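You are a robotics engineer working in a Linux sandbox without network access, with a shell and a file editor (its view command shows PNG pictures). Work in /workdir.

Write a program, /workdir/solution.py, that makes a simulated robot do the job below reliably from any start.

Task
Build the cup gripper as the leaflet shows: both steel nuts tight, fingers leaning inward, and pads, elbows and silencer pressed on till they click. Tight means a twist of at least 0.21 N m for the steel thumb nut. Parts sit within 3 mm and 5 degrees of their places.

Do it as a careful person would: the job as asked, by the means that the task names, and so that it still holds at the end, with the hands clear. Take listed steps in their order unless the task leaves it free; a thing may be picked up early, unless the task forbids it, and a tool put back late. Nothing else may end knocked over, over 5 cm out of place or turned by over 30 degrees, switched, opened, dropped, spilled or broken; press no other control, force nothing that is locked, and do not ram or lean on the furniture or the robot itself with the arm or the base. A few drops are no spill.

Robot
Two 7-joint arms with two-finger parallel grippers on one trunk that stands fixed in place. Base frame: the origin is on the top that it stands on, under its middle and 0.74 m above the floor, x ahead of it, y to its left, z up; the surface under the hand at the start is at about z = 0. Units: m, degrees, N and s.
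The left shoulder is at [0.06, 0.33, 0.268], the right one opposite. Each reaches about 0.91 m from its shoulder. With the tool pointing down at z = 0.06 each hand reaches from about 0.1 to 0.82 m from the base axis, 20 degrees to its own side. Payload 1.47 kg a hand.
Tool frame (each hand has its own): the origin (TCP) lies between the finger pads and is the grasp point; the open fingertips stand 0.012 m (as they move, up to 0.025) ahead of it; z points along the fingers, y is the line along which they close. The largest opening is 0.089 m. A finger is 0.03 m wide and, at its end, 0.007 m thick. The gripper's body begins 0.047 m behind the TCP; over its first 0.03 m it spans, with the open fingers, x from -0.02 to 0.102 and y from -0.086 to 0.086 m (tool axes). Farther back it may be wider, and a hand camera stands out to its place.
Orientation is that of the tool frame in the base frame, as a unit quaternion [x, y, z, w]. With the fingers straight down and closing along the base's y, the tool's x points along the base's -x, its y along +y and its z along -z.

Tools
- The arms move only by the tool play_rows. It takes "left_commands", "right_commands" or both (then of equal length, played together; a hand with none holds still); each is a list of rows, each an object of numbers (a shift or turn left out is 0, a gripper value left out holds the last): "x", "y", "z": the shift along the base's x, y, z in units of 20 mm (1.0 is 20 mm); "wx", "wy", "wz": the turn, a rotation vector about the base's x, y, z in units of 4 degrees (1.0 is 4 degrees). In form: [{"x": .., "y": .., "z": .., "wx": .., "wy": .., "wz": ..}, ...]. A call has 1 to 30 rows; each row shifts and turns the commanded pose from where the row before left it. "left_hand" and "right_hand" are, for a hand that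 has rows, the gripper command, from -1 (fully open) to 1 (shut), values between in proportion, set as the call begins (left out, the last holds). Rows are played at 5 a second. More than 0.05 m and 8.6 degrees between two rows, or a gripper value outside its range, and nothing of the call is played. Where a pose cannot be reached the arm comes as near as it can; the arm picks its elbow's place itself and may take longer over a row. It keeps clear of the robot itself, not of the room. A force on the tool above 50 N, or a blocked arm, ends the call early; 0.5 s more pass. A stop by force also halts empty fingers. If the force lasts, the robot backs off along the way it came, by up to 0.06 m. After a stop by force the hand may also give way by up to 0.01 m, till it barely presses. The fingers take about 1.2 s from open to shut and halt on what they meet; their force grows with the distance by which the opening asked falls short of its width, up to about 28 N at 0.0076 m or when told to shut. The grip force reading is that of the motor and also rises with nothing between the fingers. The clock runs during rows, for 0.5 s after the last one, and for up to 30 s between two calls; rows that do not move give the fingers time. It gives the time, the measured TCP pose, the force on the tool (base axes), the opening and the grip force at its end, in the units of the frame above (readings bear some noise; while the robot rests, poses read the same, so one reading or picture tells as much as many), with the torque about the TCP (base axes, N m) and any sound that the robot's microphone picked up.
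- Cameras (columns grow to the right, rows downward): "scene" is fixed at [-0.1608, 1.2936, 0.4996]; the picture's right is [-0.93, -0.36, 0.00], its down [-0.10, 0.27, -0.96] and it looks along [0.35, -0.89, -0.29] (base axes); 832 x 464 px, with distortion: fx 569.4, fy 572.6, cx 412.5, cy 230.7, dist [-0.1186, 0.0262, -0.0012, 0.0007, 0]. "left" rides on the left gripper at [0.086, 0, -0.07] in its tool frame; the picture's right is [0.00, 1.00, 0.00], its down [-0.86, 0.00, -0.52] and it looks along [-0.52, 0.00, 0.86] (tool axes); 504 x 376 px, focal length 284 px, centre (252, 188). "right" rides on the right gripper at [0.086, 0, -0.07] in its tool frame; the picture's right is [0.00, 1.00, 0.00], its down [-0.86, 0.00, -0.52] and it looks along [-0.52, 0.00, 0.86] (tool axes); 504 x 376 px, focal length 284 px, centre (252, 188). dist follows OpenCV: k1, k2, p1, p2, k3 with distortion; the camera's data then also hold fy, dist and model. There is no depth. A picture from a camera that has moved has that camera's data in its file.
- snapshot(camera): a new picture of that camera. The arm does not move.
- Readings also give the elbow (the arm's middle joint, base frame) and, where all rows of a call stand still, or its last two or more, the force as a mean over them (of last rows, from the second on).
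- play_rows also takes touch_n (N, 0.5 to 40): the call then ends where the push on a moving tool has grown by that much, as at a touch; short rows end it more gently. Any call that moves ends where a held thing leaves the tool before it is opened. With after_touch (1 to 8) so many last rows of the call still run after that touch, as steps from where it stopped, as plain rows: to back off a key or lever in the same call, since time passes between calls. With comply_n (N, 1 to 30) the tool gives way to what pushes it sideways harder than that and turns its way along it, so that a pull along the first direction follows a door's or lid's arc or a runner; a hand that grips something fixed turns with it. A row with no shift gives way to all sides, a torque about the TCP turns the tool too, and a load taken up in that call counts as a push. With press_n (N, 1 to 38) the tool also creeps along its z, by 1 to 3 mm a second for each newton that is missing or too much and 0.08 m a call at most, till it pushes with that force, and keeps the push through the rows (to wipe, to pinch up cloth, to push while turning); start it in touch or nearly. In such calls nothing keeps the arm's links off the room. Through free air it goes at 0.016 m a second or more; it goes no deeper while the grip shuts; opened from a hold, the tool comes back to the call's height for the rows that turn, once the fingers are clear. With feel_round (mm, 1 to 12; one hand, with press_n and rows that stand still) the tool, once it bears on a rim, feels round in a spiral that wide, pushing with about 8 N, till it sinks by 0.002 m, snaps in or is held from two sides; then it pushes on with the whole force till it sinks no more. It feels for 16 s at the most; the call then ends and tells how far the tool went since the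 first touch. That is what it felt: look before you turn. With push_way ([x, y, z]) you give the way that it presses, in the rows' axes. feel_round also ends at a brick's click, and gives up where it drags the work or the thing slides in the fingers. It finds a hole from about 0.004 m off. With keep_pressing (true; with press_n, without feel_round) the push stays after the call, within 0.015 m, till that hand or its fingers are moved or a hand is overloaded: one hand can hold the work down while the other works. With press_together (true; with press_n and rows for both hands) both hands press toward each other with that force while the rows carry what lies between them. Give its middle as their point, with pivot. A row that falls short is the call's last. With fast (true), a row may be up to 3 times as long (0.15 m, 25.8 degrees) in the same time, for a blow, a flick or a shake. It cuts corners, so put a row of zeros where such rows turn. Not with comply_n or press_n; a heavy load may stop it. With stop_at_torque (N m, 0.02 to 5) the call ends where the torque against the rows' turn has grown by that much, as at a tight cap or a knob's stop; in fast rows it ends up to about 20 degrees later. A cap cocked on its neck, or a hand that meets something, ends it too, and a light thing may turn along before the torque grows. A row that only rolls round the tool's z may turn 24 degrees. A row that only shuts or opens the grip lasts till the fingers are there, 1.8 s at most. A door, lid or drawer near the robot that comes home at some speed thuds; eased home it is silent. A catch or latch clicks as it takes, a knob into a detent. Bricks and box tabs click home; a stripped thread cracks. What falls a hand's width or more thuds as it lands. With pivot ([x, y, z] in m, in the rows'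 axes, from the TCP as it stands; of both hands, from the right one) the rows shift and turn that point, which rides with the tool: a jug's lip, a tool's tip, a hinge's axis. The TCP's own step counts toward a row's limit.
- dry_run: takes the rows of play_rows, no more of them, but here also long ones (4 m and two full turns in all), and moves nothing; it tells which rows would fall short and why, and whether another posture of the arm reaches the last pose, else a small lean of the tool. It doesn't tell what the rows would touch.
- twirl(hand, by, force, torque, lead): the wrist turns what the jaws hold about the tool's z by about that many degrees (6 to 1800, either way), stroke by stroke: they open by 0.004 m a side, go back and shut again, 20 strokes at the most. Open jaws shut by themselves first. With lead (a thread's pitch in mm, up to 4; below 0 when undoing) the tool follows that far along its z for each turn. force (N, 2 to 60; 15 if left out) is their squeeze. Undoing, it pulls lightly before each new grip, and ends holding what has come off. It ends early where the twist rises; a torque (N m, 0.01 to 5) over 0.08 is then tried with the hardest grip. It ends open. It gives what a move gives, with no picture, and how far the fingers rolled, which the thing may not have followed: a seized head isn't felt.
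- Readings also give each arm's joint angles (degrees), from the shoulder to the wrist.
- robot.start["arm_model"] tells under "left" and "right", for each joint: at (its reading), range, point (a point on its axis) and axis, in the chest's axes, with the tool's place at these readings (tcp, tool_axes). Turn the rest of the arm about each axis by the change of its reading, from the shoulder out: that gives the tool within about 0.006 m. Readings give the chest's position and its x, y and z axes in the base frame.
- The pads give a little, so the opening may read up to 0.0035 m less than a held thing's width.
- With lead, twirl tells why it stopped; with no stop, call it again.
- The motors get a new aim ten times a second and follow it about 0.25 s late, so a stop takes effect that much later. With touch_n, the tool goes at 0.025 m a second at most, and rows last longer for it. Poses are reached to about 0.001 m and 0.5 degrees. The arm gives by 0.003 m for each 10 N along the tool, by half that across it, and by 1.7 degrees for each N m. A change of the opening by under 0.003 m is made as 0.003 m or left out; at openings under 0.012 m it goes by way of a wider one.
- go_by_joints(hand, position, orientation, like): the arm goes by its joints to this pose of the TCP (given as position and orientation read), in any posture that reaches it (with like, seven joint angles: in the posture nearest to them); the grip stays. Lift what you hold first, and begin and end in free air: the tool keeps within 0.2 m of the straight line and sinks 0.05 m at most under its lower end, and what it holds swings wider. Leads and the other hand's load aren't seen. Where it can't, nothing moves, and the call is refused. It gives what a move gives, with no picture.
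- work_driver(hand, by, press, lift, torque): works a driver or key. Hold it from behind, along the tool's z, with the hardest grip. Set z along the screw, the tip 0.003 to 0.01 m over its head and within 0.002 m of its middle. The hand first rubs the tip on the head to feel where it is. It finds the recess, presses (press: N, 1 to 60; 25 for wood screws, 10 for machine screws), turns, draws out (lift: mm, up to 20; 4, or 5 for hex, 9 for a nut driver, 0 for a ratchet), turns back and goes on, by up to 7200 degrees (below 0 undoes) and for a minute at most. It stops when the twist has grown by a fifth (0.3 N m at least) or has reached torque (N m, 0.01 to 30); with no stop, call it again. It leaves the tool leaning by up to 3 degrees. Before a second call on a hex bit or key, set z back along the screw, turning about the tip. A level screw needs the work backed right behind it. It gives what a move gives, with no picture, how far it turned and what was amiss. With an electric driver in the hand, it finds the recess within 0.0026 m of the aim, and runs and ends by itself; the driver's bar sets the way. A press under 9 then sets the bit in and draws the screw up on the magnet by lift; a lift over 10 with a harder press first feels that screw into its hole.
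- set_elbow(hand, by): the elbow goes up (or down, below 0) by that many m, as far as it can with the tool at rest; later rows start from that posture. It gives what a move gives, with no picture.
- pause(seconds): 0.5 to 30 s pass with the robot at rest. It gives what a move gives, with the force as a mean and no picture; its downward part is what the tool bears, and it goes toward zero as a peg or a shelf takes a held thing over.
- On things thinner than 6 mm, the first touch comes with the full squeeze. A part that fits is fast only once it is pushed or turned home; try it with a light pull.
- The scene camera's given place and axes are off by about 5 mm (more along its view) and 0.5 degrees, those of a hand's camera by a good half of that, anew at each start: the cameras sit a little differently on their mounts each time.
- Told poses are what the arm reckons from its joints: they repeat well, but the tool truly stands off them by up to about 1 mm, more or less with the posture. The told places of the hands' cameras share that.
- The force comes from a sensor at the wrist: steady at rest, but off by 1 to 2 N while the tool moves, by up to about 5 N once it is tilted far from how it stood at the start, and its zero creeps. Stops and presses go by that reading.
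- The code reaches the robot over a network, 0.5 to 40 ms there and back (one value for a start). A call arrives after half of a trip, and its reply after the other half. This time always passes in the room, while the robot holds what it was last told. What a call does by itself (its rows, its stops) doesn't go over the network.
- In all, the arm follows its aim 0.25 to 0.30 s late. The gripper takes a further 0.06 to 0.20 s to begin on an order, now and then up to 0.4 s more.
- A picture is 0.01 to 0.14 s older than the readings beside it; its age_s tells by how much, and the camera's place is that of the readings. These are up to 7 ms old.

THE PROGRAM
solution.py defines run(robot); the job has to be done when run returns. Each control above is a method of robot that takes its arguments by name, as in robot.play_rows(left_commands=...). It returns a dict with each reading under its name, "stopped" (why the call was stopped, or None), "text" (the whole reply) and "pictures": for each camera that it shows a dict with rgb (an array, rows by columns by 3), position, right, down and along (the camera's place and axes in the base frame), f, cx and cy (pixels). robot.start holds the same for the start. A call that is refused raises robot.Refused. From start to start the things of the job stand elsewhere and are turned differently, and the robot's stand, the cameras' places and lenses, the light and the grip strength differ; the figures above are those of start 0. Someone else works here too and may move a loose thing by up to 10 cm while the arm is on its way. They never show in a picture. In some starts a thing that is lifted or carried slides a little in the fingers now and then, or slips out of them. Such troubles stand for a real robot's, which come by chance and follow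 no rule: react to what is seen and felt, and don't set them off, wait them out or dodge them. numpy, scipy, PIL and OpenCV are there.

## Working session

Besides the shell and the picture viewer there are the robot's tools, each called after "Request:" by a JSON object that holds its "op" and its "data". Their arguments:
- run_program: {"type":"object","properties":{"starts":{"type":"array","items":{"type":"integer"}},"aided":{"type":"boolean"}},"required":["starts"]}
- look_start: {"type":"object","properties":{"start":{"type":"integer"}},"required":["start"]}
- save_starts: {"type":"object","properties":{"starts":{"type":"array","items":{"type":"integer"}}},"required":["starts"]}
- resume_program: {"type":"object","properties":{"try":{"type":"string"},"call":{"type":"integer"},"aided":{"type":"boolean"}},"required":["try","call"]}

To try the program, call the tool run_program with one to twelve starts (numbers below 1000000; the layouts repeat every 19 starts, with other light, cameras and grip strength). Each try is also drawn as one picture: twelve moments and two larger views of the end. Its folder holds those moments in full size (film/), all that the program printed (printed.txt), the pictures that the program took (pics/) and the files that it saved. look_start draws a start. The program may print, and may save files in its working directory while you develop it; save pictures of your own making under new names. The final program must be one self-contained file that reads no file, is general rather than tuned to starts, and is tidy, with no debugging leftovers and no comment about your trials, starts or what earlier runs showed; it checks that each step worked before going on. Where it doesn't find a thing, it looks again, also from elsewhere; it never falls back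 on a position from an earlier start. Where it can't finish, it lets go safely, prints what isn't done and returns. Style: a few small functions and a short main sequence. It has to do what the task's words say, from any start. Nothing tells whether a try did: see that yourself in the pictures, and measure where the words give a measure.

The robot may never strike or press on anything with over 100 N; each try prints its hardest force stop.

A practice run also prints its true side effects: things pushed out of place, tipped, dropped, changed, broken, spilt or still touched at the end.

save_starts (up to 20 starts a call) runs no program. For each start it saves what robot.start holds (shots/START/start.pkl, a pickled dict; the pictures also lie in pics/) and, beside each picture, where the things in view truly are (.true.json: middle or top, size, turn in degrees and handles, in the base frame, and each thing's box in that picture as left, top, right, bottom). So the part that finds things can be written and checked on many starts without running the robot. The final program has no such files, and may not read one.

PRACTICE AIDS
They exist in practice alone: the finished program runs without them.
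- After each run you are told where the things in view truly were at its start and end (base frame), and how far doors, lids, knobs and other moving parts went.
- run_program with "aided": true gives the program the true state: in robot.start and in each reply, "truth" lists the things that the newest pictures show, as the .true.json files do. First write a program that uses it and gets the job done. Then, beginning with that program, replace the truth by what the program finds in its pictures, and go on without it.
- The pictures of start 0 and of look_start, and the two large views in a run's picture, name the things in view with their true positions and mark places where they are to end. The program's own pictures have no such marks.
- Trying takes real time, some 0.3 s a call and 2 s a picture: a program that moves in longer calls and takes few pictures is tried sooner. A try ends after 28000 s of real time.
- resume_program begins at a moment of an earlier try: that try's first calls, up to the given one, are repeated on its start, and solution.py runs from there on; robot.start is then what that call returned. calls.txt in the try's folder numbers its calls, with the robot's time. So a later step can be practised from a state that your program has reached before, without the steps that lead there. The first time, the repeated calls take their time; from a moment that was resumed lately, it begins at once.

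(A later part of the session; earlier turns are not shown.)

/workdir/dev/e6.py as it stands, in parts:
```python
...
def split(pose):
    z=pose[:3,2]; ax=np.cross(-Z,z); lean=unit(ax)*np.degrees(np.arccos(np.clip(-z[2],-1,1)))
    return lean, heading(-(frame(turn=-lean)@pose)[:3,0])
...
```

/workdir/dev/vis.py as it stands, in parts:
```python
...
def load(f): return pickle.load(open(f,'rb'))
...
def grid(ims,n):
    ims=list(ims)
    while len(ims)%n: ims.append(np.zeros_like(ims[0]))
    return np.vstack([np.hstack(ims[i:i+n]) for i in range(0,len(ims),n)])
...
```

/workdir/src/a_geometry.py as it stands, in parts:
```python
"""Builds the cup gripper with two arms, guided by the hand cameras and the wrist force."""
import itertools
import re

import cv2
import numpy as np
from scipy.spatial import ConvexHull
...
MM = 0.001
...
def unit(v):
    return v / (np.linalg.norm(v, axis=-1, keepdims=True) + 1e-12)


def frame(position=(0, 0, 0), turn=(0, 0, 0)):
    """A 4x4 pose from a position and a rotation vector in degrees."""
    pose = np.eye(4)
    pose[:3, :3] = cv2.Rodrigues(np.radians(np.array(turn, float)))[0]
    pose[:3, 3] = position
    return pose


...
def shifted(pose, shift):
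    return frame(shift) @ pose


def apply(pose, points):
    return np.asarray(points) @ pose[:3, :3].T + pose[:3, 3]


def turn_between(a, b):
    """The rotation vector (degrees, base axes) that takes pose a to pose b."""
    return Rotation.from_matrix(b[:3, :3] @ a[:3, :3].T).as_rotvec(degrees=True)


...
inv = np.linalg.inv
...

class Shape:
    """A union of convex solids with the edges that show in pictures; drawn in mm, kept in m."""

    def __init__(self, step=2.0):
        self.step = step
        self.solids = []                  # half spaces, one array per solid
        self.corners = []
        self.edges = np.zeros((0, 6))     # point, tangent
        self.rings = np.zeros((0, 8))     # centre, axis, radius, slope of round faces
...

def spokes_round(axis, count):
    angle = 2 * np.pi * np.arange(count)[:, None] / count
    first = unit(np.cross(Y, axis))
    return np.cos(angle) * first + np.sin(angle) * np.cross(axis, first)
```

```bash
cd /workdir
cat dev/fit6.py; cat dev/fit2.py | head -30; cat > dev/data.py <<'E'
import glob,pickle,numpy as np
def surveys():
    return {int(f.split('start')[1].split('/')[0]):f for f in sorted(glob.glob('/workdir/runs/0[01]*/survey.pkl'))}
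def truth(V):
    T={}
    for v in V:
        for t in v['truth']: T[(t['name'],*t['centre'])]=t
    T=list(T.values())
    if not any(t['name']=='gripper housing' for t in T):
        c=[t['centre'] for t in T if t['name']=='cavity half' and t['yaw']==-90]; c=min(c)
        x=c[0] if c[0] in (0.292,0.342) else c[0]-0.095
        T.append(dict(name='gripper housing',centre=[x-0.054,round((c[1]-0.401-0.035)/0.05)*0.05+0.035,0.032],yaw=-90.,size=None))
    return T
if __name__=='__main__':
    for s,f in surveys().items():
        T=truth(pickle.load(open(f,'rb'))); print(s,sum(t['name'] in('wedge piston','sliding jaw','cup finger','guide cover','finger pad','steel thumb nut','air elbow','air silencer') for t in T),[(t['name'][8:],t['centre'],t['yaw'],t['size']) for t in T if t['name'].startswith('gripper')])
    print({t['name']:(t['size'],t['tilt']) for t in T if 'tilt' in t})
E
python dev/data.py; python - <<'E'
import sys; sys.path.insert(0,'/workdir/dev')
from vis import *
V=load('/workdir/runs/009_start24/survey.pkl')
a=V[2]['pic']['rgb'][200:,40:200,::-1]; b=load('/workdir/runs/005_start3/nut_hover.pkl')['pic']['rgb'][150:,130:380,::-1]
f=lambda a,k:(255*(cv2.resize(a,None,fx=k,fy=k,interpolation=cv2.INTER_CUBIC)/255.)**0.5).astype('uint8')
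a=f(a,4.5);b=f(b,3.5); h=min(len(a),len(b)); cv2.imwrite('/workdir/m1.png',np.hstack([a[:h],b[:h]]))
E
```

```text
from fitdims import *
NOM=np.eye(4); NOM[:3,:3]=np.c_[[0,1,0],[-0.8551,0,-0.5184],[-0.5184,0,0.8551]]; NOM[:3,3]=[0.086,0,-0.07]
def V(run,n,ks,mode):
    out=[]
    for k in ks:
        d=load(f'/workdir/runs/{run}_start3/{n}_{k}.pkl'); v=d['pic']
        if mode:
            tool=np.eye(4); tool[:3,:3]=d['R']; tool[:3,3]=d['p']; T=tool@NOM
            v['position']=T[:3,3]; v['right'],v['down'],v['along']=T[:3,:3].T
        out.append(v)
    return out
FZ=[0.005,0.005,0.002,0.2,0.2,3]
if __name__=='__main__':
  for mode in (0,1):
    O=[dict(build=housing,dims=dict(L=113,W=28,H=35,ledge=66,lw=68,lh=14,pw=15.5,pl=73,sr=4,s0=12,sh=64,sy=100,nr=3,nh=26,nt=2,nx=50,ny=48,mr=4.5,mh=26,mt=3.5),fixed=['L','W','ledge'],T=frame((0.2565,0.035,0)),dof=FZ,views=V('004','hous',range(9),mode)),
       dict(build=cover,dims=dict(L=113,W=28,H=12,cr=6,hy=100,hr=4.5,ww=11.5,w0=25,w1=63),fixed=['L','W'],T=frame((0.383,0.021,-0.001),(0,0,7)),dof=FZ,views=V('004','hous',range(9,18),mode)),
       dict(build=jaw,dims=dict(back=27,toe=26,nose=35.5,h1=11,w=15,bl=15,bw=11,h2=29,pr=2.5,h3=41,px=9),fixed=[],T=frame((0.263,-0.274,0),(0,0,62-180)),dof=FZ,views=V('003','sliding_jaw',[0,1,2,3,4,5,6,7,9],mode)),
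       dict(build=finger,dims=dict(bl=15,w=11,h1=12,x0=2,x1=18,h2=50,h3=58,pr=4,h4=76,px=10),fixed=[],T=frame((0.271,-0.175,0),(0,0,-81+180)),dof=FZ,views=V('003','cup_finger',range(10),mode)),
       dict(build=pad,dims=dict(r=11,h=25),fixed=[],T=frame((0.163,-0.117,0)),dof=FZ,views=V('003','finger_pad',range(10),mode))]
    cam=fit(O,(6,6,4,4,3,2,2,1.5,1.5))
    O=[dict(build=piston,dims=dict(r=14.5,h0=14,r1=12,r2=5.5,h1=27,h=46),fixed=[],T=frame((0.274,0.233,0)),dof=FZ,views=V('003','wedge_piston',range(10),mode))]
    fit(O,(8,8,6,6,4,4,3,2,2,1.5,1.5),cam0=frame((-0.001,0.005,-0.002)))
from fitdims import *
FZ=[0.005,0.005,0.002,0.2,0.2,3]
V=lambda run,n,ks:[load(f'/workdir/runs/{run}_start3/{n}_{k}.pkl')['pic'] for k in ks]
O=[dict(build=housing,dims=dict(L=113,W=28,H=35,ledge=66,lw=68,lh=14,pw=15.5,pl=73,sr=4,s0=12,sh=64,sy=100,nr=3,nh=26,nt=2,nx=50,ny=48,mr=4.5,mh=26,mt=3.5),fixed=['L','W','ledge'],T=frame((0.256,0.035,0)),dof=FZ,views=V('004','hous',range(9))),
   dict(build=cover,dims=dict(L=113,W=28,H=12,cr=6,hy=100,hr=4.5,ww=11.5,w0=25,w1=63),fixed=['L','W'],T=frame((0.382,0.021,-0.001),(0,0,7)),dof=FZ,views=V('004','hous',range(9,18)))]
cam=fit(O,(6,4,3,2,2,1.5,1.5))
O=[dict(build=jaw,dims=dict(back=25,toe=30,nose=38,h1=12,w=15,bl=15,bw=11,h2=31,pr=2.5,h3=41,px=8),fixed=[],T=frame((0.265,-0.272,0),(0,0,62-180)),dof=FZ,views=V('003','sliding_jaw',[0,1,2,3,4,5,6,7,9])),
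   dict(build=finger,dims=dict(bl=15,w=11,h1=10,x0=4,x1=18,h2=52,h3=58,pr=4,h4=76,px=11),fixed=[],T=frame((0.272,-0.174,0),(0,0,-81+180)),dof=FZ,views=V('003','cup_finger',range(10))),
   dict(build=nut,dims=dict(r0=10,h0=8,r=15,h=21,hole=4.5),fixed=[],T=frame((0.397,-0.173,0)),dof=FZ,views=V('003','steel_thumb_nut',range(10))),
   dict(build=pad,dims=dict(r=11,h=26),fixed=[],T=frame((0.164,-0.117,0)),dof=FZ,views=V('003','finger_pad',range(10)))]
fit(O,(8,8,6,6,4,4,3,2,2,1.5,1.5),cam0=cam,camprior=(0.0005,0.1))
ims=[show(O[0]['views'][k]) for k in (1,4,6,8)]+[show(O[1]['views'][k]) for k in (0,6,7,8)]+[show(O[2]['views'][7])]
def lying(c,yaw,h,roll=0):
    T=frame(c,(0,0,yaw))@frame(turn=(0,90,0))@frame(turn=(0,0,roll))@frame((0,0,-h/2)); return T
F6=[0.005,0.005,0.002,3,3,3]
O=[dict(build=piston,dims=dict(r=15,h0=14,r1=11.5,r2=5.5,h1=28,h=48),fixed=[],T=frame((0.274,0.233,0)),dof=FZ,views=V('003','wedge_piston',range(10))),
   dict(build=silencer,dims=dict(r=10,h0=30,r1=7,h=36,hole=5.5),fixed=[],T=lying((0.39,0.258,0.01),51,0.036),dof=F6,views=V('003','air_silencer',range(10))),
   dict(build=elbow,dims={'r':8,'h0':24,'r1':6.5,'r2':4,'h':28,'hole':3.7,'or':5,'ol':16,'oz':21},fixed=[],T=lying((0.152,0.115,0.008),-115,0.028,70),dof=[0.005,0.005,0.002,10,10,10],views=V('003','air_elbow',range(10)))]
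fit(O,(10,8,8,6,6,4,4,3,2,2,1.5,1.5))
ims+=[show(O[0]['views'][k]) for k in (1,7)]+[show(O[1]['views'][k]) for k in (0,9)]+[show(O[2]['views'][k]) for k in (0,5,9)]
cv2.imwrite('/workdir/m1.png',grid(ims,4))
0 13 [('leaflet', [0.592, 0.116, 0.133], -89.0, [0.42, 0.193, 0.265]), ('housing', [0.288, 0.185, 0.032], -90.0, [0.226, 0.094, 0.064])]
2 13 [('leaflet', [0.59, -0.452, 0.133], -92.0, [0.42, 0.193, 0.265]), ('housing', [0.288, -0.315, 0.032], -90.0, [0.226, 0.094, 0.064])]
20 13 [('leaflet', [0.586, 0.154, 0.133], -87.0, [0.42, 0.193, 0.265]), ('housing', [0.288, 0.135, 0.032], -90.0, [0.226, 0.094, 0.064])]
22 13 [('housing', [0.238, 0.035, 0.032], -90.0, [0.226, 0.094, 0.064]), ('leaflet', [0.563, -0.131, 0.133], -88.0, [0.42, 0.193, 0.265])]
23 13 [('leaflet', [0.624, 0.15, 0.133], -90.0, [0.42, 0.193, 0.265]), ('housing', [0.288, 0.185, 0.032], -90.0, [0.226, 0.094, 0.064])]
24 13 [('leaflet', [0.61, 0.003, 0.133], -89.0, [0.42, 0.193, 0.265]), ('housing', [0.288, 0.085, 0.032], -90.0, [0.226, 0.094, 0.064])]
25 13 [('leaflet', [0.57, 0.124, 0.133], -87.0, [0.42, 0.193, 0.265]), ('housing', [0.238, 0.085, 0.032], -90.0, [0.226, 0.094, 0.064])]
26 13 [('housing', [0.288, -0.115, 0.032], -90.0, [0.226, 0.094, 0.064]), ('leaflet', [0.614, -0.143, 0.133], -87.0, [0.42, 0.193, 0.265])]
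27 13 [('leaflet', [0.563, 0.024, 0.133], -91.0, [0.42, 0.193, 0.265]), ('housing', [0.238, 0.135, 0.032], -90.0, [0.226, 0.094, 0.064])]
28 13 [('housing', [0.238, 0.035, 0.032], -90.0, [0.226, 0.094, 0.064]), ('leaflet', [0.565, -0.091, 0.133], -87.0, [0.42, 0.193, 0.265])]
29 13 [('leaflet', [0.565, -0.022, 0.133], -90.0, [0.42, 0.193, 0.265]), ('housing', [0.238, -0.015, 0.032], -90.0, [0.226, 0.094, 0.064])]
30 13 [('leaflet', [0.57, -0.019, 0.133], -92.0, [0.42, 0.193, 0.265]), ('housing', [0.238, 0.035, 0.032], -90.0, [0.226, 0.094, 0.064])]
31 13 [('housing', [0.288, -0.015, 0.032], -90.0, [0.226, 0.094, 0.064]), ('leaflet', [0.611, -0.054, 0.133], -90.0, [0.42, 0.193, 0.265])]
32 13 [('leaflet', [0.526, -0.032, 0.133], -95.0, [0.42, 0.193, 0.265]), ('housing', [0.238, -0.015, 0.032], -90.0, [0.226, 0.094, 0.064])]
33 13 [('housing', [0.288, -0.115, 0.032], -90.0, [0.226, 0.094, 0.064]), ('leaflet', [0.621, -0.194, 0.133], -91.0, [0.42, 0.193, 0.265])]
34 13 [('leaflet', [0.608, 0.066, 0.133], -85.0, [0.42, 0.193, 0.265]), ('housing', [0.288, 0.035, 0.032], -90.0, [0.226, 0.094, 0.064])]
35 13 [('leaflet', [0.565, 0.035, 0.133], -90.0, [0.42, 0.193, 0.265]), ('housing', [0.238, 0.035, 0.032], -90.0, [0.226, 0.094, 0.064])]
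36 13 [('leaflet', [0.613, 0.01, 0.133], -88.0, [0.42, 0.193, 0.265]), ('housing', [0.288, -0.015, 0.032], -90.0, [0.226, 0.094, 0.064])]
37 13 [('leaflet', [0.586, 0.096, 0.133], -87.0, [0.42, 0.193, 0.265]), ('housing', [0.288, 0.035, 0.032], -90.0, [0.226, 0.094, 0.064])]
{'wedge piston': ([0.03, 0.03, 0.048], 0), 'sliding jaw': ([0.063, 0.03, 0.041], 0), 'cup finger': ([0.033, 0.022, 0.076], 0), 'guide cover': ([0.226, 0.056, 0.012], 0), 'finger pad': ([0.022, 0.022, 0.026], 0), 'steel thumb nut': ([0.03, 0.03, 0.021], 0), 'air elbow': ([0.016, 0.024, 0.028], 91), 'air silencer': ([0.02, 0.02, 0.036], 90), 'core pin': ([0.028, 0.028, 0.131], 0), 'guide bush': ([0.022, 0.022, 0.088], 0), 'cavity half': ([0.027, 0.052, 0.088], 0), 'gripper leaflet': ([0.42, 0.193, 0.265], 0), 'gripper housing': ([0.226, 0.094, 0.064], 0)}
```

View /workdir/m1.png

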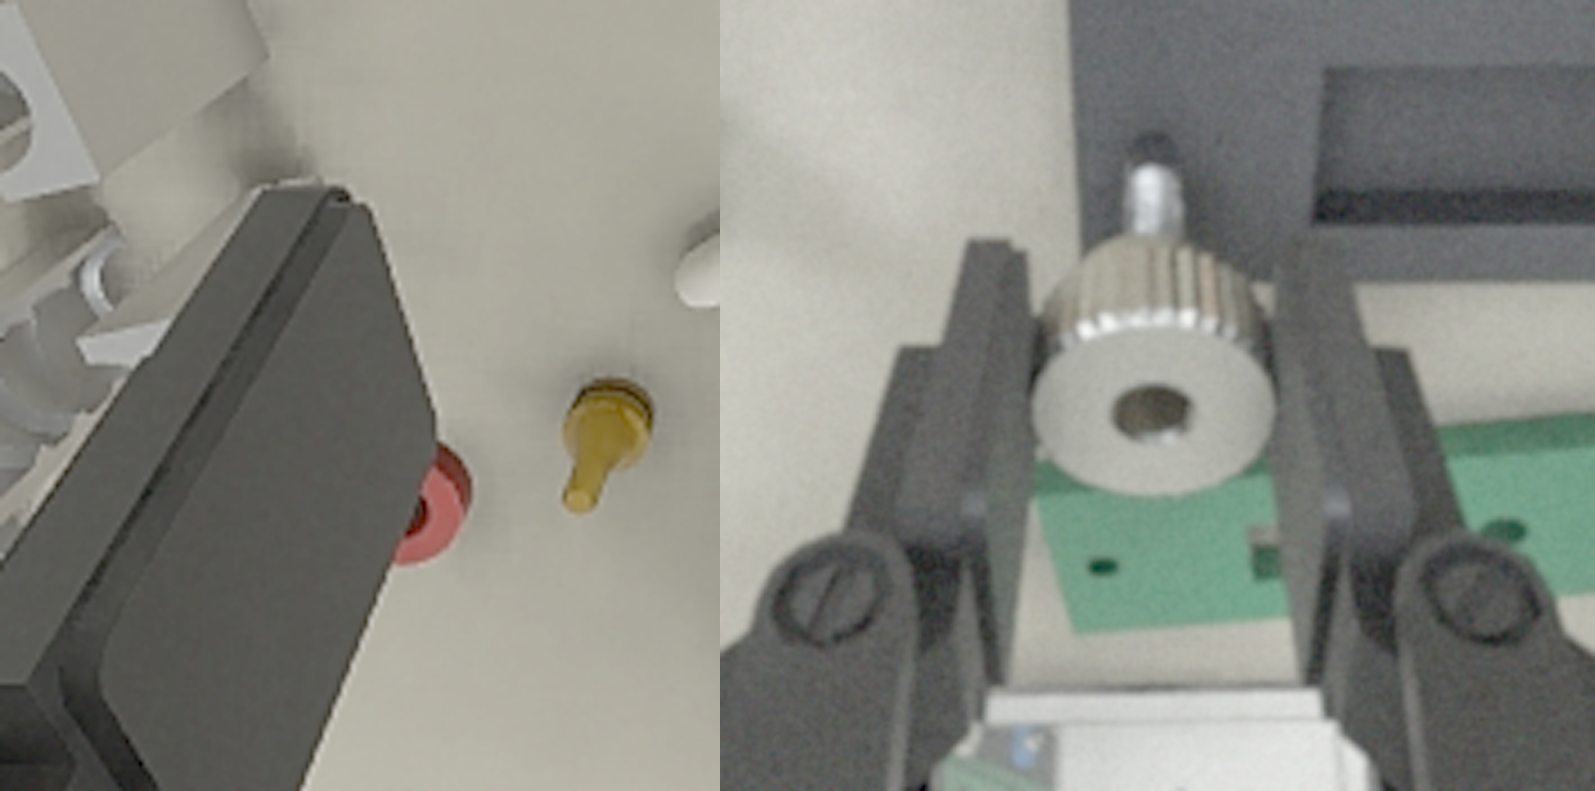

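```bash
cd /workdir && python - <<'E'
s=open('src/a_geometry.py').read()
head=s[:s.index('class Shape:')].replace('import itertools\nimport re\n','import itertools\nimport re\nfrom dataclasses import dataclass\nfrom functools import cache, cached_property\n')
open('src/a_geometry.py','w').write(head+'''def spokes_round(axis, count):
    angle = 2 * np.pi * np.arange(count)[:, None] / count
    first = unit(np.cross(Y, axis))
    return np.cos(angle) * first + np.sin(angle) * np.cross(axis, first)


class Shape:
    """A union of convex solids with the edges that show in pictures; drawn in mm, kept in m."""

    def __init__(self, step=2.0):
        self.step = step
        self.hulls = []
        self.solids = []                  # half spaces, one array per solid
        self.edges = np.zeros((0, 6))     # point, tangent
        self.rings = np.zeros((0, 8))     # centre, axis, radius, slope of round faces

    def solid(self, points):
        self.hulls.append(ConvexHull(np.asarray(points, float) * MM))
        self.solids.append(np.unique(self.hulls[-1].equations.round(7), axis=0))
        return self

    def shares(self, length):
        count = max(1, round(length / self.step))
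        return (np.arange(count)[:, None] + 0.5) / count

    def line(self, *points):
        for a, b in itertools.pairwise(np.array(points, float)):
            along = a + self.shares(np.linalg.norm(b - a)) * (b - a)
            self.edges = np.r_[self.edges, np.c_[along * MM, np.tile(unit(b - a), (len(along), 1))]]
        return self

    def rectangle(self, xs, ys, z):
        return self.line(*[(xs[i], ys[j], z) for i, j in ((0, 0), (1, 0), (1, 1), (0, 1), (0, 0))])

    def prism(self, outline, ys):
        """An outline in x and z, drawn out along y."""
        near, far = ([(x, y, z) for x, z in outline] for y in ys)
        for a, b in zip(near, far):
            self.line(a, b)
        return self.line(*near, near[0]).line(*far, far[0]).solid(near + far)

    def box(self, xs, ys, zs):
        return self.prism([(xs[0], zs[0]), (xs[1], zs[0]), (xs[1], zs[1]), (xs[0], zs[1])], ys)

    def circle(self, centre, radius, axis=Z):
        spokes = spokes_round(axis, max(8, round(2 * np.pi * radius / self.step)))
        self.edges = np.r_[self.edges, np.c_[(centre + radius * spokes) * MM, np.cross(axis, spokes)]]
        return self

    def turned(self, profile, rims=(), foot=(0, 0, 0), axis=Z):
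        """A round body from (radius, height) pairs; rims lists those that are sharp edges."""
        for (r0, h0), (r1, h1) in itertools.pairwise(profile):
            if h1 > h0:
                self.solid(np.concatenate([foot + h * axis + r * spokes_round(axis, 16)
                                           for r, h in ((r0, h0), (r1, h1))]))
                for t in self.shares(np.hypot(r1 - r0, h1 - h0))[:, 0]:
                    centre, radius = foot + (h0 + t * (h1 - h0)) * axis, r0 + t * (r1 - r0)
                    self.rings = np.r_[self.rings, [[*centre * MM, *axis, radius * MM, (r1 - r0) / (h1 - h0)]]]
        for radius, height in (profile[i] for i in rims):
            self.circle(foot + height * axis, radius, axis)
        return self

    @cached_property
    def corners(self):
        return np.concatenate([hull.points for hull in self.hulls])

    @cached_property
    def middle(self):
        return (self.corners.min(0) + self.corners.max(0)) / 2

    @cached_property
    def radius(self):
        return np.linalg.norm(self.corners - self.middle, axis=1).max()

    @cached_property
    def cloud(self):
        """Points all over the surface, about 6 mm apart."""
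        found = []
        for a, b, c in np.concatenate([hull.points[hull.simplices] for hull in self.hulls]):
            count = int(np.linalg.norm([a - b, b - c, c - a], axis=1).max() / (6 * MM)) + 1
            i, j = np.array(np.tril_indices(count + 1))[..., None] / count
            found.append(a + i * (b - a) + j * (c - b))
        found = np.concatenate([self.corners, *found])
        return found[np.unique((found / (5 * MM)).round(), axis=0, return_index=True)[1]]

    def contour(self, eye):
        """Points and tangents of the edges and outlines that can be seen from eye."""
        centre, axis, radius, slope = np.split(self.rings, [3, 6, 7], axis=1)
        height = ((eye - centre) * axis).sum(1, keepdims=True)
        side = eye - centre - height * axis
        cos = (radius + slope * height) / (np.linalg.norm(side, axis=1, keepdims=True) + 1e-9)
        found = [self.edges]
        for sin in np.sqrt(np.maximum(1 - cos ** 2, 0)) * np.array([1, -1])[:, None, None]:
            spoke = cos * unit(side) + sin * np.cross(axis, unit(side))
            found.append(np.c_[centre + radius * spoke, unit(axis + slope * spoke)][abs(cos[:, 0]) < 0.97])
        found = np.concatenate(found)
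        found = found[self.entry(eye, found[:, :3], -0.25 * MM) == 1]
        return found[:, :3], found[:, 3:]

    def entry(self, starts, ends, grow=0.0):
        """The share of each line from start to end that lies before the shape; 1 where it is not met."""
        first = np.ones(len(ends))
        for planes in self.solids:
            rate = (ends - starts) @ planes[:, :3].T + 1e-12
            cut = (grow - starts @ planes[:, :3].T - planes[:, 3]) / rate
            enter, leave = np.where(rate < 0, cut, 0).max(1), np.where(rate > 0, cut, 1).min(1)
            first = np.where(enter < np.minimum(leave, first), enter, first)
        return first
''')
E
cat > src/b_parts.py <<'E'


# ---------------------------------------------------------------- the parts and the robot's hand

def both(half):
    return -half, half


def housing_shape():
    shape = Shape(4).box(both(28), both(113), (0, 35)).box((-66, -28), both(68), (0, 15))
    shape.rectangle(both(15.1), both(73.4), 35)
    for y in (-100, 100):
        shape.turned([(4.2, 46), (4.2, 62), (3.2, 63)], [2], (0, y, 0))
    for y, radius in ((-48, 2.8), (0, 4.2), (48, 2.8)):
        shape.turned([(radius, 15), (radius, 25), (radius - 1, 26.5)], [0, 2], (-50, y, 0))
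    return shape


def cover_shape():
    shape = Shape(4).box(both(28), both(113), (0.9, 11))
    for z, side in itertools.product((0.9, 11), (-1, 1)):
        shape.rectangle(both(11.4), (side * 25.2, side * 62.9), z).circle((0, side * 100, z), 4)
    return shape.circle((0, 0, 11), 6).circle((0, 0, 0.9), 6)


def jaw_shape():
    shape = Shape().prism([(-27.5, 0), (25.8, 0), (35.5, 11), (-27.5, 11)], both(15))
    shape.box(both(14.7), both(10.6), (11, 29))
    for x in (-9, 9):
        shape.turned([(2.8, 29), (2.8, 39.5), (1.8, 40.5)], [0, 2], (x, 0, 0))
    return shape


def finger_shape():
    outline = [(-15, 0), (15, 0), (15, 12), (18.1, 50), (18.1, 57.5), (2.3, 57.5), (2.3, 50), (-15, 12)]
    shape = Shape()
    for y in both(10.9):
        shape.line(*[(x, y, z) for x, z in outline + outline[:1]])
    for x, z in (outline[i] for i in (0, 1, 4, 5, 7)):
        shape.line((x, -10.9, z), (x, 10.9, z))
    for slab in ((0, 1, 2, 7), (2, 3, 6, 7), (3, 4, 5, 6)):
        shape.solid([(outline[i][0], y, outline[i][1]) for i in slab for y in both(10.9)])
    return shape.turned([(3.8, 57.5), (3.8, 74.7), (2.8, 75.7)], [0, 2], (10.2, 0, 0))


def elbow_shape():
    shape = Shape(1.5).turned([(8, 0), (8, 24), (6.5, 27), (4, 28)], [0]).circle((0, 0, 0), 3.1)
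    return shape.turned([(5, 7.5), (5, 16)], [1], (0, 0, 19.5), X)


def leaflet_shape():
    shape = Shape(12).line((-96, -210, 0), (39, -210, 265), (39, 210, 265), (-96, 210, 0), (-96, -210, 0))
    return shape.solid([(x, y, z) for x, z in ((-96, 0), (39, 265), (96, 0)) for y in both(210)])


@dataclass(eq=False)
class Kind:
    name: str
    shape: Shape
    count: int
    colour: tuple          # brightness, redness and greenness beside the bench's
    period: int            # it looks the same after this turn about its z; 0 if it is round
    downs: list            # its directions that can point down at rest, the usual one first

    def rest(self, down):
        """The pose at rest on the bench, with its middle over the origin."""
        turn = Rotation.align_vectors([-Z], [unit(np.array(down, float))])[0]
        pose = frame(turn=turn.as_rotvec(degrees=True))
        x, y, _ = apply(pose, self.shape.middle)
        return shifted(pose, (-x, -y, -apply(pose, self.shape.corners)[:, 2].min()))


STEEL = (0, 0, 0)
HOUSING = Kind('housing', housing_shape(), 1, STEEL, 360, [-Z])
LEAFLET = Kind('leaflet', leaflet_shape(), 1, STEEL, 360, [-Z])
COVER = Kind('cover', cover_shape(), 1, STEEL, 180, [-Z])
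PISTON = Kind('piston', Shape().turned([(14.5, 0), (14.5, 13), (12, 13), (5.5, 27), (5.5, 46), (4.5, 47)], [0, 1, 5]),
              1, STEEL, 0, [-Z, X, (1, 0, 0.26)])
JAW = Kind('jaw', jaw_shape(), 2, STEEL, 360, [-Z, Y, -Y])
NUT = Kind('nut', Shape().turned([(10, 0), (10, 8), (14.7, 8), (14.7, 20.5)], [0, 2, 3])
           .circle((0, 0, 20.5), 4.2).circle((0, 0, 0), 4.2), 2, STEEL, 0, [-Z, Z, X])
SILENCER = Kind('silencer', Shape().turned([(10, 0), (10, 29.5), (7, 36)], [0, 2]).circle((0, 0, 0), 4.8),
                1, STEEL, 0, [X, -Z, Z])
ELBOW = Kind('elbow', elbow_shape(), 2, STEEL, 360, [(0.19, 1, 0), (0.19, -1, 0), -Z])
FINGER = Kind('finger', finger_shape(), 2, STEEL, 360, [-Z, Y, -Y])
PAD = Kind('pad', Shape().turned([(10.8, 0), (10.8, 24.5)], [0, 1]).circle((0, 0, 0), 4), 2, STEEL, 0, [-Z, X, Z])


def fingertip(opening):
    """How far the fingertips stand ahead of the TCP; the fingers swing on links."""
    return np.sqrt(0.055 ** 2 - (opening / 2 - 0.009) ** 2) - 0.030


@cache
def fingers_shape(gap):
    """The two fingers in the tool frame, gap mm apart."""
    tip, shape = fingertip(gap * MM) / MM, Shape(1.5)
    for side in (-1, 1):
        y = lambda *out: [side * (gap / 2 + o) for o in out]
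        shape.box(both(14), y(0, 2), (tip - 36.5, tip - 1.5)).box(both(15), y(2, 7), (tip - 38, tip))
    return shape


@cache
def hand_shape(gap):
    """The whole hand with its camera and the wrist, in the tool frame."""
    tip, shape = fingertip(gap * MM) / MM, Shape(50)
    for hull in fingers_shape(gap).hulls:
        shape.solid(hull.points / MM)
    for side in (-1, 1):
        half, knuckle = gap / 2, (gap / 2 + 46, tip - 62 - gap / 6)
        for width, outline in ((9, [(half + 2, tip - 9), (half + 12, tip - 9), (half + 12, tip - 40), (half + 2, tip - 40)]),
                               (13, [(half + 3, tip - 38), (half + 15, tip - 38), knuckle, (40, -90), (8, -60)])):
            shape.solid([(x, side * y, z) for x in both(width) for y, z in outline])
    shape.solid([(x, y, z) for xs, z in (((-20, 33), -44), (both(38), -90), (both(38), -150)) for x in xs for y in both(52)])
    shape.box((-57, -30), both(18), (-115, -80))
    shape.prism([(70, -80), (102, -60), (114, -80), (82, -102)], both(24)).prism([(30, -150), (30, -125), (82, -85), (95, -95)], both(15))
    return shape.turned([(60, -330), (60, -240), (42, -200), (42, -150)])
E
cat > src/c_vision.py <<'E'


# ---------------------------------------------------------------- seeing

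BINS = 8


@dataclass(eq=False)
class Thing:
    kind: Kind
    pose: np.ndarray
    score: float = 0.0

    @property
    def middle(self):
        return apply(self.pose, self.kind.shape.middle)


def sample(image, pixels):
    """Interpolated values of an image at an n by m by 2 array of pixels."""
    return cv2.remap(image, np.asarray(pixels, 'float32'), None, cv2.INTER_LINEAR)


class View:
    """A picture of a hand camera, prepared for matching outlines."""

    def __init__(self, arm, picture):
        self.arm, self.tool, self.gap = arm, arm.pose, round(arm.opening / MM)
        self.focal, self.centre = picture['f'], np.array([picture['cx'], picture['cy']]) - 0.5
        rgb = cv2.GaussianBlur(picture['rgb'].astype('float32') / 255, (0, 0), 0.7)
        self.size = rgb.shape[1::-1]
        self.free = self.beside_hand()
        self.colour = relative_colour(rgb, self.free)
        mix = np.array([[1, 1, 1], [4.5, 0, -4.5], [-2.25, 4.5, -2.25]], 'float32') / 3
        channels = np.sqrt(rgb / np.median(rgb[self.free > 0]) * 0.55) @ mix.T
        self.slopes = [cv2.Sobel(channels, cv2.CV_32F, *order) / 8 for order in ((1, 0), (0, 1))]

    @property
    def camera(self):
        return self.tool @ self.arm.mount

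    def pixels(self, local):
        return local[..., :2] / np.maximum(local[..., 2:], 0.01) * self.focal + self.centre

    def project(self, points):
        return self.pixels(apply(inv(self.camera), points))

    def beside_hand(self):
        free = np.zeros(self.size[::-1], 'uint8')
        free[3:-3, 3:-3] = 1
        for hull in hand_shape(self.gap).hulls[:9]:
            outline = self.project(apply(self.tool, hull.points)).round().astype('int32')
            cv2.fillConvexPoly(free, cv2.convexHull(outline), 0)
        return cv2.erode(free, np.ones((5, 5)))

    def shows(self, points):
        return sample(self.free, self.project(points).reshape(1, -1, 2))[0] > 0

    def outline(self, thing):
        """The thing's visible contour: points in the base frame, their pixels and normals there."""
        points, tangents = thing.kind.shape.contour(apply(inv(thing.pose), self.camera[:3, 3]))
        points, ahead = apply(thing.pose, points), apply(thing.pose, points + 0.1 * MM * tangents)
        pixels = self.project(points)
        along = (self.project(ahead) - pixels) / (0.1 * MM) * thing.kind.shape.step * MM
        return points, pixels, along[:, ::-1] * (-1, 1)

    @cached_property
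    def ridges(self):
        """For each direction, how clearly an edge runs through each pixel, from 0 to 1."""
        gx, gy = self.slopes
        cos, sin = (gx * gx - gy * gy).sum(2), (2 * gx * gy).sum(2)
        strength = np.hypot(cos, sin) ** 0.5
        strength = np.maximum(strength - cv2.GaussianBlur(strength, (0, 0), 2.0), 0) ** 2
        clear, angle = strength / (strength + 0.005 ** 2) * self.free, np.arctan2(sin, cos) / 2
        return [(clear * np.cos(angle - k * np.pi / BINS) ** 16).astype('float32') for k in range(BINS)]

    @cache
    def evidence(self, spread):
        """The ridges, spread by some pixels, less what any outline would find nearby; stacked by direction."""
        wide = [cv2.dilate(ridge, cv2.getStructuringElement(cv2.MORPH_ELLIPSE, (2 * spread + 1,) * 2)) for ridge in self.ridges]
        chance = cv2.blur(np.mean(wide, axis=0), (41, 41)) + 0.1
        return np.vstack([(ridge - chance) * self.free for ridge in wide])


def relative_colour(rgb, free):
    """Log brightness, redness and greenness of each pixel beside those of the bench."""
    mix = np.array([[1 / 3, 1 / 3, 1 / 3], [1, 0, -1], [-0.5, 1, -0.5]], 'float32')
    colour = np.log(rgb + 0.02) @ mix.T
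    samples, bench = colour[::4, ::4][free[::4, ::4] > 0], np.array([-0.6, 0.2, 0.02])
    for scale in (3, 2, 1, 1):
        weight = np.exp(-(((samples - bench) / (0.3, 0.05, 0.03) / scale) ** 2).sum(1)) + 1e-12
        bench = weight @ samples / weight.sum()
    return (colour - bench).astype('float32')
E
cat > dev/off.py <<'E'
import sys,glob,pickle,time; sys.path.insert(0,'/workdir/dev')
exec(''.join(open(f).read() for f in sorted(glob.glob('/workdir/src/[a-c]_*.py'))))
from data import surveys,truth
from vis import grid,load
NOM=np.eye(4); NOM[:3,:3]=Rotation.from_matrix(np.c_[[0,1,0],[-0.8551,0,-0.5184],[-0.5184,0,0.8551]]).as_matrix(); NOM[:3,3]=[0.086,0,-0.07]
class FakeArm:
    def __init__(s,side): s.side=side; s.mount=NOM.copy()
NAMES={'wedge piston':PISTON,'sliding jaw':JAW,'cup finger':FINGER,'guide cover':COVER,'finger pad':PAD,'steel thumb nut':NUT,'air elbow':ELBOW,'air silencer':SILENCER,'gripper housing':HOUSING,'gripper leaflet':LEAFLET}
def true_things(T):
    out=[]
    for t in T:
        k=NAMES.get(t['name'])
        if k:
            yaw=t['yaw']+{JAW:180,FINGER:180,HOUSING:90,LEAFLET:90,COVER:90}.get(k,0)
            out.append(Thing(k,frame([*t['centre'][:2],0],(0,0,yaw))@k.rest(k.downs[0])))
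    return out
def get(s):
    V=load(surveys()[s]); arms={k:FakeArm(k) for k in ('left','right')}; views=[]
    for v in V:
        a=arms[v['side']]; a.pose=v['tool']; a.opening=v['opening']; views.append(View(a,v['pic'])); views[-1].rgb=v['pic']['rgb']
    return views,true_things(truth(V))
def draw(v,things,k=2,box=None):
    a=cv2.resize(v.rgb[:,:,::-1],None,fx=k,fy=k,interpolation=cv2.INTER_CUBIC); a=(255*(a/255.)**0.7).astype('uint8')
    for t in things:
        for p in v.outline(t)[1]:
            if abs(p).max()<2000: cv2.circle(a,tuple(int(q) for q in ((p+0.5)*k-0.5)*16),12,(0,0,255),-1,cv2.LINE_AA,4)
    return a
E
cat > dev/t1.py <<'E'
from off import *
t=time.time(); V,T=get(2); print(time.time()-t)
ims=[]
for v in (V[4],V[10]):
    a=draw(v,T,1); a[v.free==0]//=2; ims+= [a,cv2.cvtColor((np.max(v.ridges,0)*255).astype('uint8'),8),np.clip(128+v.colour*(100,400,400),0,255).astype('uint8')]
cv2.imwrite('/workdir/m1.png',grid(ims,3))
E
python dev/t1.py
```

```text
0.32456541061401367
```

View /workdir/m1.png

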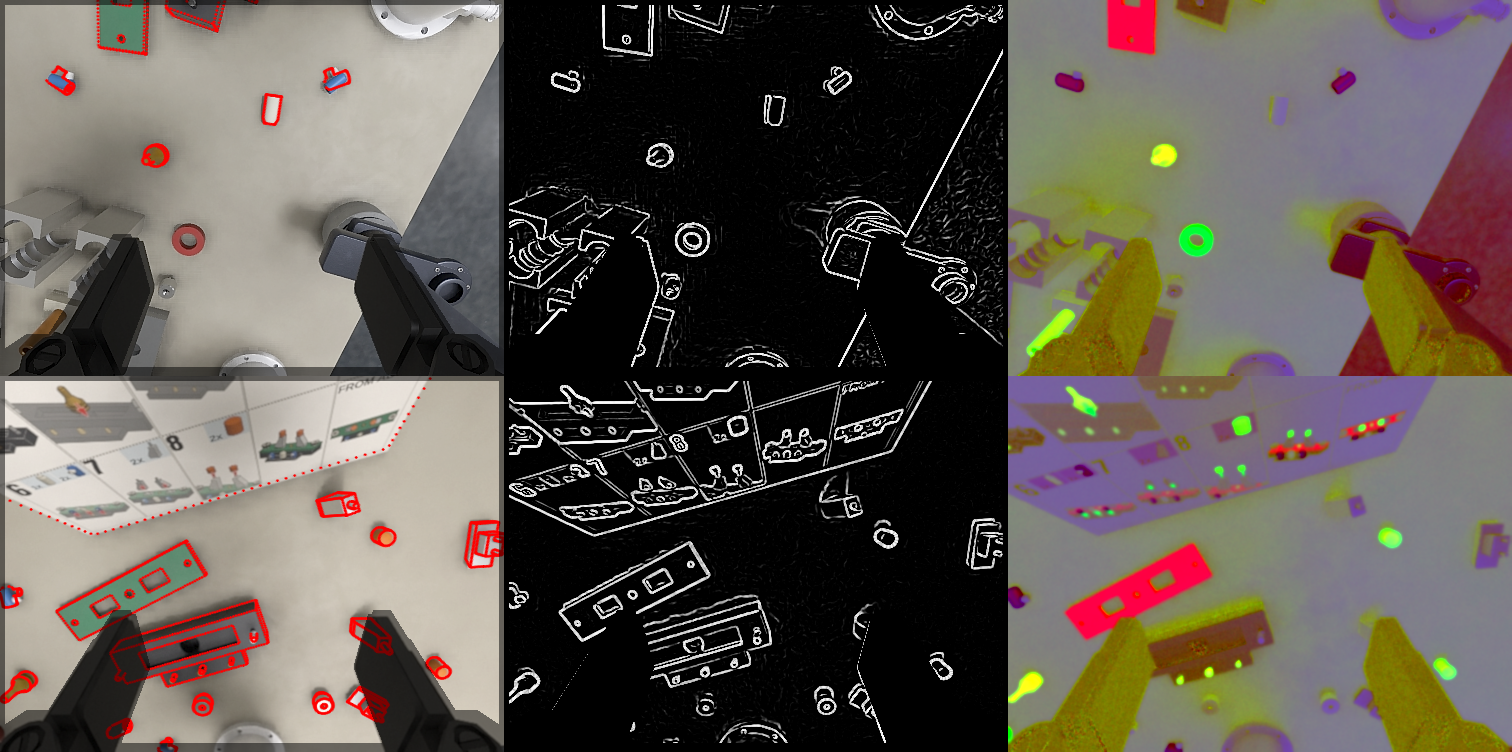

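```bash
cd /workdir && python - <<'E'
s=open('src/c_vision.py').read()
s=s.replace('''    @cached_property
    def ridges(self):''','''    def edge_offsets(self, pixels, normals, reach):
        """How far along each normal the picture has an edge, and how far to trust it."""
        steps = np.arange(-reach - 1, reach + 1.1, 0.5)
        gx, gy = (sample(slope, pixels[:, None] + steps[:, None] * normals[:, None], cv2.INTER_CUBIC)
                  for slope in self.slopes)
        nx, ny = normals.T[..., None, None]
        across, along = np.linalg.norm(gx * nx + gy * ny, axis=2), np.linalg.norm(gx * ny - gy * nx, axis=2)
        before, here, after = across[:, :-2], across[:, 1:-1], across[:, 2:]
        peak = (here > before) & (here >= after) & (here > 1.5 * along[:, 1:-1])
        best = np.arange(len(pixels)), (peak * here ** 0.3 * np.exp(-(steps[1:-1] / reach) ** 2)).argmax(1)
        before, here, after, peak = before[best], here[best], after[best], peak[best]
        offset = peak * (steps[1:-1][best[1]] + (before - after) / (4 * (before - 2 * here + after) - 1e-9))
        return offset, peak * here ** 2 / (here ** 2 + 0.007 ** 2) / (1 + (2 * offset / reach) ** 2) ** 2

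    def match(self, thing, shifts, step):
        """The length of the thing's outline that the picture bears out, for each of its shifts."""
        points, _, normals = self.outline(thing)
        local = apply(inv(self.camera), points)
        scale = self.focal / max(np.linalg.norm(thing.middle - self.camera[:3, 3]), 0.05)
        pixels = self.pixels((local[:, None] + shifts @ self.camera[:3, :3]).astype('float32'))
        u, v = (np.clip(pixels[..., i] + 0.5, 0, self.size[i] - 1).astype('int32') for i in (0, 1))
        bins = (np.arctan2(normals[:, 1], normals[:, 0]) / np.pi * BINS).round().astype('int32') % BINS
        found = self.evidence(int(np.clip(0.5 * step * scale, 1, 8)))[bins[:, None], v, u]
        return np.linalg.norm(normals, axis=1) / scale @ found

    @cached_property
    def ridges(self):''')
s=s.replace('''    @cache
    def evidence(self, spread):
        """The ridges, spread by some pixels, less what any outline would find nearby; stacked by direction."""
        wide = [cv2.dilate(ridge, cv2.getStructuringElement(cv2.MORPH_ELLIPSE, (2 * spread + 1,) * 2)) for ridge in self.ridges]
        chance = cv2.blur(np.mean(wide, axis=0), (41, 41)) + 0.1
        return np.vstack([(ridge - chance) * self.free for ridge in wide])
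''','''    def evidence(self, spread):
        """The ridges, spread by some pixels, less what any outline would find nearby."""
        if spread not in self.spreads:
            wide = np.array([cv2.dilate(ridge, disc(spread)) for ridge in self.ridges])
            self.spreads[spread] = (wide - cv2.blur(wide.mean(0), (41, 41)) - 0.15) * self.free
        return self.spreads[spread]
''')
s=s.replace('''def sample(image, pixels):
    """Interpolated values of an image at an n by m by 2 array of pixels."""
    return cv2.remap(image, np.asarray(pixels, 'float32'), None, cv2.INTER_LINEAR)
''','''def sample(image, pixels, how=cv2.INTER_LINEAR):
    """Interpolated values of an image at an n by m by 2 array of pixels."""
    return cv2.remap(image, np.asarray(pixels, 'float32'), None, how)


def disc(radius):
    return cv2.getStructuringElement(cv2.MORPH_ELLIPSE, (2 * radius + 1,) * 2)
''')
s=s.replace("def __init__(self, arm, picture):","def __init__(self, arm, picture, masked=True):").replace("self.free = self.beside_hand()","self.free, self.spreads = self.beside(hand_shape(self.gap).hulls[:9] if masked else []), {}")
s=s.replace("def beside_hand(self):","def beside(self, hulls):").replace("for hull in hand_shape(self.gap).hulls[:9]:","for hull in hulls:")
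s=s.replace("""        return sample(self.free, self.project(points).reshape(1, -1, 2))[0] > 0
""","""        u, v = np.moveaxis(np.clip(self.project(points), 0, np.subtract(self.size, 1)).astype(int), -1, 0)
        return self.free[v, u] > 0
""")
s+='''

def moved(pose, twist, pivot):
    """The pose after a small shift (mm) and turn (degrees) about the pivot, both in the base axes."""
    return frame(pivot + twist[:3] * MM, twist[3:]) @ shifted(pose, -pivot)


ON_BENCH = (10, 10, 0.7, 0.2, 0.2, 10)     # how far a pose may be off: mm along and degrees about x, y, z
ARM_PLAY = (0.3, 0.3, 0.3, 0.05, 0.05, 0.05)


def refine(slack, views, reaches=(4, 3, 2, 2, 1.5), others=()):
    """Fits outlines to edges. slack maps each thing to move, and each arm whose camera mount is to be
    corrected, to how far it may be off. Each thing's score becomes the share of its outline found."""
    things = [key for key in slack if isinstance(key, Thing)]
    slack = {**slack, **{view: ARM_PLAY for view in views}}
    slots = {key: np.arange(6 * i, 6 * i + 6) for i, key in enumerate(slack)}
    prior, total = np.concatenate(list(slack.values())) ** -2.0, np.zeros(6 * len(slack))
    told = [view.tool for view in views]
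    for reach in reaches:
        matrix, vector = np.diag(prior), -prior * total
        for thing in things:
            found = seen = 1e-9
            for view in views:
                points, pixels, normals = view.outline(thing)
                keep = view.shows(points) & ~hidden(view.camera[:3, 3], points, {*things, *others} - {thing})
                if not keep.any():
                    continue
                points, length, normals = points[keep], np.linalg.norm(normals[keep], axis=1), unit(normals[keep])
                offset, trust = view.edge_offsets(pixels[keep], normals, reach)
                found, seen = found + length @ trust, seen + length.sum()
                pull = np.stack([((view.project(points + 0.01 * MM * axis) - pixels[keep]) * normals).sum(1) * 100
                                 for axis in (X, Y, Z)], axis=1)
                rate = lambda pivot: np.c_[pull, np.radians(np.cross((points - pivot) / MM, pull))]
                rates = {thing: rate(thing.middle), view: -rate(view.tool[:3, 3])}
                if view.arm in slack:
                    rates[view.arm] = rates[view] @ np.kron(np.eye(2), view.tool[:3, :3])
                slot, rates = np.concatenate([slots[key] for key in rates]), np.hstack(list(rates.values()))
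                weighted = rates.T * trust * np.minimum(length, 6) / (4 * reach)
                matrix[np.ix_(slot, slot)] += weighted @ rates
                vector[slot] += weighted @ offset
            thing.score = found / seen
        change = np.linalg.solve(matrix, vector)
        total += change
        for key, slot in slots.items():
            if isinstance(key, Thing):
                key.pose = moved(key.pose, change[slot], key.middle)
            elif isinstance(key, View):
                key.tool = moved(key.tool, change[slot], key.tool[:3, 3])
            else:
                key.mount = moved(key.mount, change[slot], np.zeros(3))
    for view, tool in zip(views, told):
        view.tool = tool


def hidden(eye, points, things):
    """Which points lie behind one of the things."""
    behind, rays = np.zeros(len(points), bool), unit(points - eye)
    for thing in things:
        if len(rays) and np.linalg.norm(np.cross(rays, thing.middle - eye), axis=1).min() < thing.kind.shape.radius:
            back = inv(thing.pose)
            behind |= thing.kind.shape.entry(apply(back, eye), apply(back, points), -0.4 * MM) < 1
    return behind


def lattice(*spans, step):
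    return np.stack(np.meshgrid(*(np.arange(-span, span + step / 2, step) for span in spans)), -1).reshape(-1, 3)


def aim_at_fingers(arm, picture):
    """Corrects the arm's camera mount so that its own fingers show where they are."""
    view = View(arm, picture, masked=False)
    fingers = Thing(Kind('fingers', fingers_shape(view.gap), 1, STEEL, 360, []), arm.pose)
    shifts = lattice(0.009, 0.009, 0.009, step=1.5 * MM)
    fingers.pose = shifted(fingers.pose, shifts[view.match(fingers, shifts, 1.5 * MM).argmax()])
    refine({fingers: (5, 5, 5, 0.1, 0.1, 0.1)}, [view])
    arm.mount = inv(fingers.pose) @ view.camera
    return fingers.score
'''
open('src/c_vision.py','w').write(s)
E
cat > dev/t2.py <<'E'
from off import *
np.set_printoptions(precision=2,suppress=True,linewidth=200)
ims=[]
for s,f in surveys().items():
    V=load(f)
    for side in (0,9):
        out=[]
        for v in V[side:side+9:2]:
            a=FakeArm(v['side']); a.pose=v['tool']; a.opening=v['opening']
            sc=aim_at_fingers(a,v['pic']); out.append([*(a.mount[:3,3]-NOM[:3,3])*1000,*turn_between(NOM,a.mount),sc])
        out=np.array(out); print(s,side,np.median(out,0),out.std(0))
        if len(ims)<4:
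            w=View(a,v['pic']); w.rgb=v['pic']['rgb']; ims.append(draw(w,[Thing(Kind('f',fingers_shape(w.gap),1,0,0,[]),a.pose)],4)[900:,:800])
cv2.imwrite('/workdir/m1.png',grid(ims,2))
E
time python dev/t2.py
```

```text
0 0 [ 1.82  1.55 -2.44  0.    0.02  0.01  0.3 ] [0.08 0.05 0.72 0.03 0.01 0.02 0.02]
0 9 [-0.27 -2.53  1.43  0.02  0.03 -0.    0.34] [0.2  0.11 1.77 0.03 0.01 0.01 0.02]
2 0 [ 2.99 -1.29 -3.37 -0.03  0.01  0.01  0.41] [0.24 0.14 1.48 0.01 0.01 0.01 0.02]
2 9 [ 0.43  0.66  1.67 -0.    0.01  0.01  0.33] [0.32 0.19 0.68 0.02 0.01 0.02 0.03]
20 0 [-4.13 -1.49  0.98 -0.01  0.01  0.01  0.32] [0.17 0.25 1.32 0.04 0.02 0.03 0.05]
20 9 [ 1.47 -1.89  1.94  0.01  0.02  0.01  0.33] [1.8  1.26 2.28 0.02 0.   0.02 0.05]
22 0 [ 4.61  3.35 -4.04  0.    0.01 -0.01  0.29] [0.29 0.23 0.45 0.03 0.01 0.03 0.02]
22 9 [ 0.14  1.49 -0.45  0.    0.   -0.01  0.32] [0.26 0.16 0.87 0.03 0.01 0.03 0.03]
23 0 [-1.19 -1.07  2.94  0.04  0.03  0.01  0.38] [1.93 1.27 1.89 0.02 0.01 0.01 0.06]
23 9 [-0.42  1.51 -1.3  -0.    0.01 -0.    0.28] [0.18 0.17 1.5  0.03 0.   0.01 0.02]
24 0 [-5.09  0.85  7.73 -0.04  0.    0.03  0.39] [0.2  0.14 0.74 0.02 0.01 0.02 0.07]
24 9 [-0.25 -0.05  2.85 -0.    0.03 -0.01  0.26] [0.23 0.07 0.06 0.03 0.01 0.02 0.05]
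25 0 [-4.5  -0.26 -0.05  0.    0.01  0.    0.37] [0.06 0.04 0.77 0.01 0.01 0.01 0.05]
25 9 [ 3.45 -0.33  1.19 -0.01  0.03 -0.01  0.37] [0.32 0.2  0.29 0.03 0.01 0.01 0.05]
26 0 [-3.91 -0.48  2.14  0.02  0.04 -0.    0.37] [0.03 0.02 0.75 0.01 0.01 0.01 0.02]
26 9 [-3.23  1.26  5.18 -0.02  0.03 -0.01  0.3 ] [1.63 1.08 1.72 0.02 0.01 0.03 0.05]
27 0 [-0.13  1.79  2.72  0.02  0.04  0.    0.36] [0.05 0.04 1.49 0.03 0.01 0.01 0.02]
27 9 [ 0.23  2.3  -2.69  0.04  0.01 -0.    0.3 ] [0.77 0.71 1.23 0.03 0.01 0.03 0.02]
28 0 [-0.3   2.14  0.18 -0.03  0.01  0.02  0.34] [0.21 0.21 3.24 0.04 0.01 0.03 0.1 ]
28 9 [ 1.49  1.76 -0.02  0.01  0.02 -0.    0.42] [0.23 0.16 0.75 0.02 0.01 0.01 0.07]
29 0 [-1.32  0.33  0.06  0.07  0.02 -0.02  0.37] [0.23 0.15 1.64 0.02 0.01 0.01 0.06]
29 9 [-1.87 -2.08  2.36  0.01  0.02  0.    0.27] [0.24 0.16 1.53 0.03 0.01 0.03 0.04]
30 0 [ 5.09  0.98 -4.76 -0.01  0.02  0.01  0.33] [0.36 0.26 0.71 0.02 0.01 0.02 0.04]
30 9 [ 0.46 -1.37  1.3   0.02  0.01 -0.01  0.4 ] [0.03 0.01 1.5  0.01 0.01 0.   0.05]
31 0 [ 1.55  0.82 -0.16  0.03  0.02  0.    0.43] [0.59 0.36 0.84 0.03 0.02 0.02 0.06]
31 9 [-0.58 -0.14  2.65 -0.02  0.03 -0.    0.41] [0.02 0.02 0.05 0.01 0.   0.01 0.02]
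32 0 [-4.51  0.6   3.63  0.01  0.04 -0.    0.4 ] [0.56 0.42 0.91 0.02 0.01 0.02 0.07]
32 9 [-0.91  0.45 -1.94 -0.04  0.01  0.01  0.28] [0.27 0.25 1.19 0.03 0.01 0.02 0.03]
33 0 [-4.79  0.79  6.08 -0.02  0.03  0.    0.32] [0.28 0.21 1.14 0.02 0.01 0.02 0.05]
33 9 [ 0.79 -0.93  6.07  0.01  0.01 -0.01  0.29] [1.67 1.09 2.22 0.02 0.01 0.02 0.04]
34 0 [-4.8  -2.42  4.05  0.03  0.03 -0.01  0.38] [0.35 0.2  0.77 0.05 0.02 0.03 0.04]
34 9 [-0.04 -0.19 -0.24  0.02  0.04 -0.01  0.45] [0.02 0.01 0.03 0.01 0.   0.01 0.01]
35 0 [-0.04  2.65  3.25  0.    0.02  0.01  0.35] [0.31 0.27 0.71 0.03 0.01 0.01 0.04]
35 9 [-5.26 -0.51  4.25 -0.04  0.01  0.02  0.28] [0.83 0.52 1.39 0.04 0.01 0.02 0.06]
36 0 [-1.42  0.96  2.22  0.    0.02  0.02  0.32] [0.39 0.28 1.03 0.05 0.   0.02 0.04]
36 9 [-3.75 -2.12  2.38 -0.    0.02 -0.01  0.4 ] [0.09 0.25 1.54 0.03 0.02 0.01 0.08]
37 0 [-3.96  1.54  0.47  0.04  0.01 -0.01  0.31] [0.19 0.15 1.09 0.02 0.01 0.01 0.04]
37 9 [ 1.53 -1.18 -2.95  0.01  0.02 -0.    0.32] [0.94 0.46 0.72 0.03 0.01 0.03 0.06]
real	0m26.523s
user	0m45.165s
sys	0m0.974s
```

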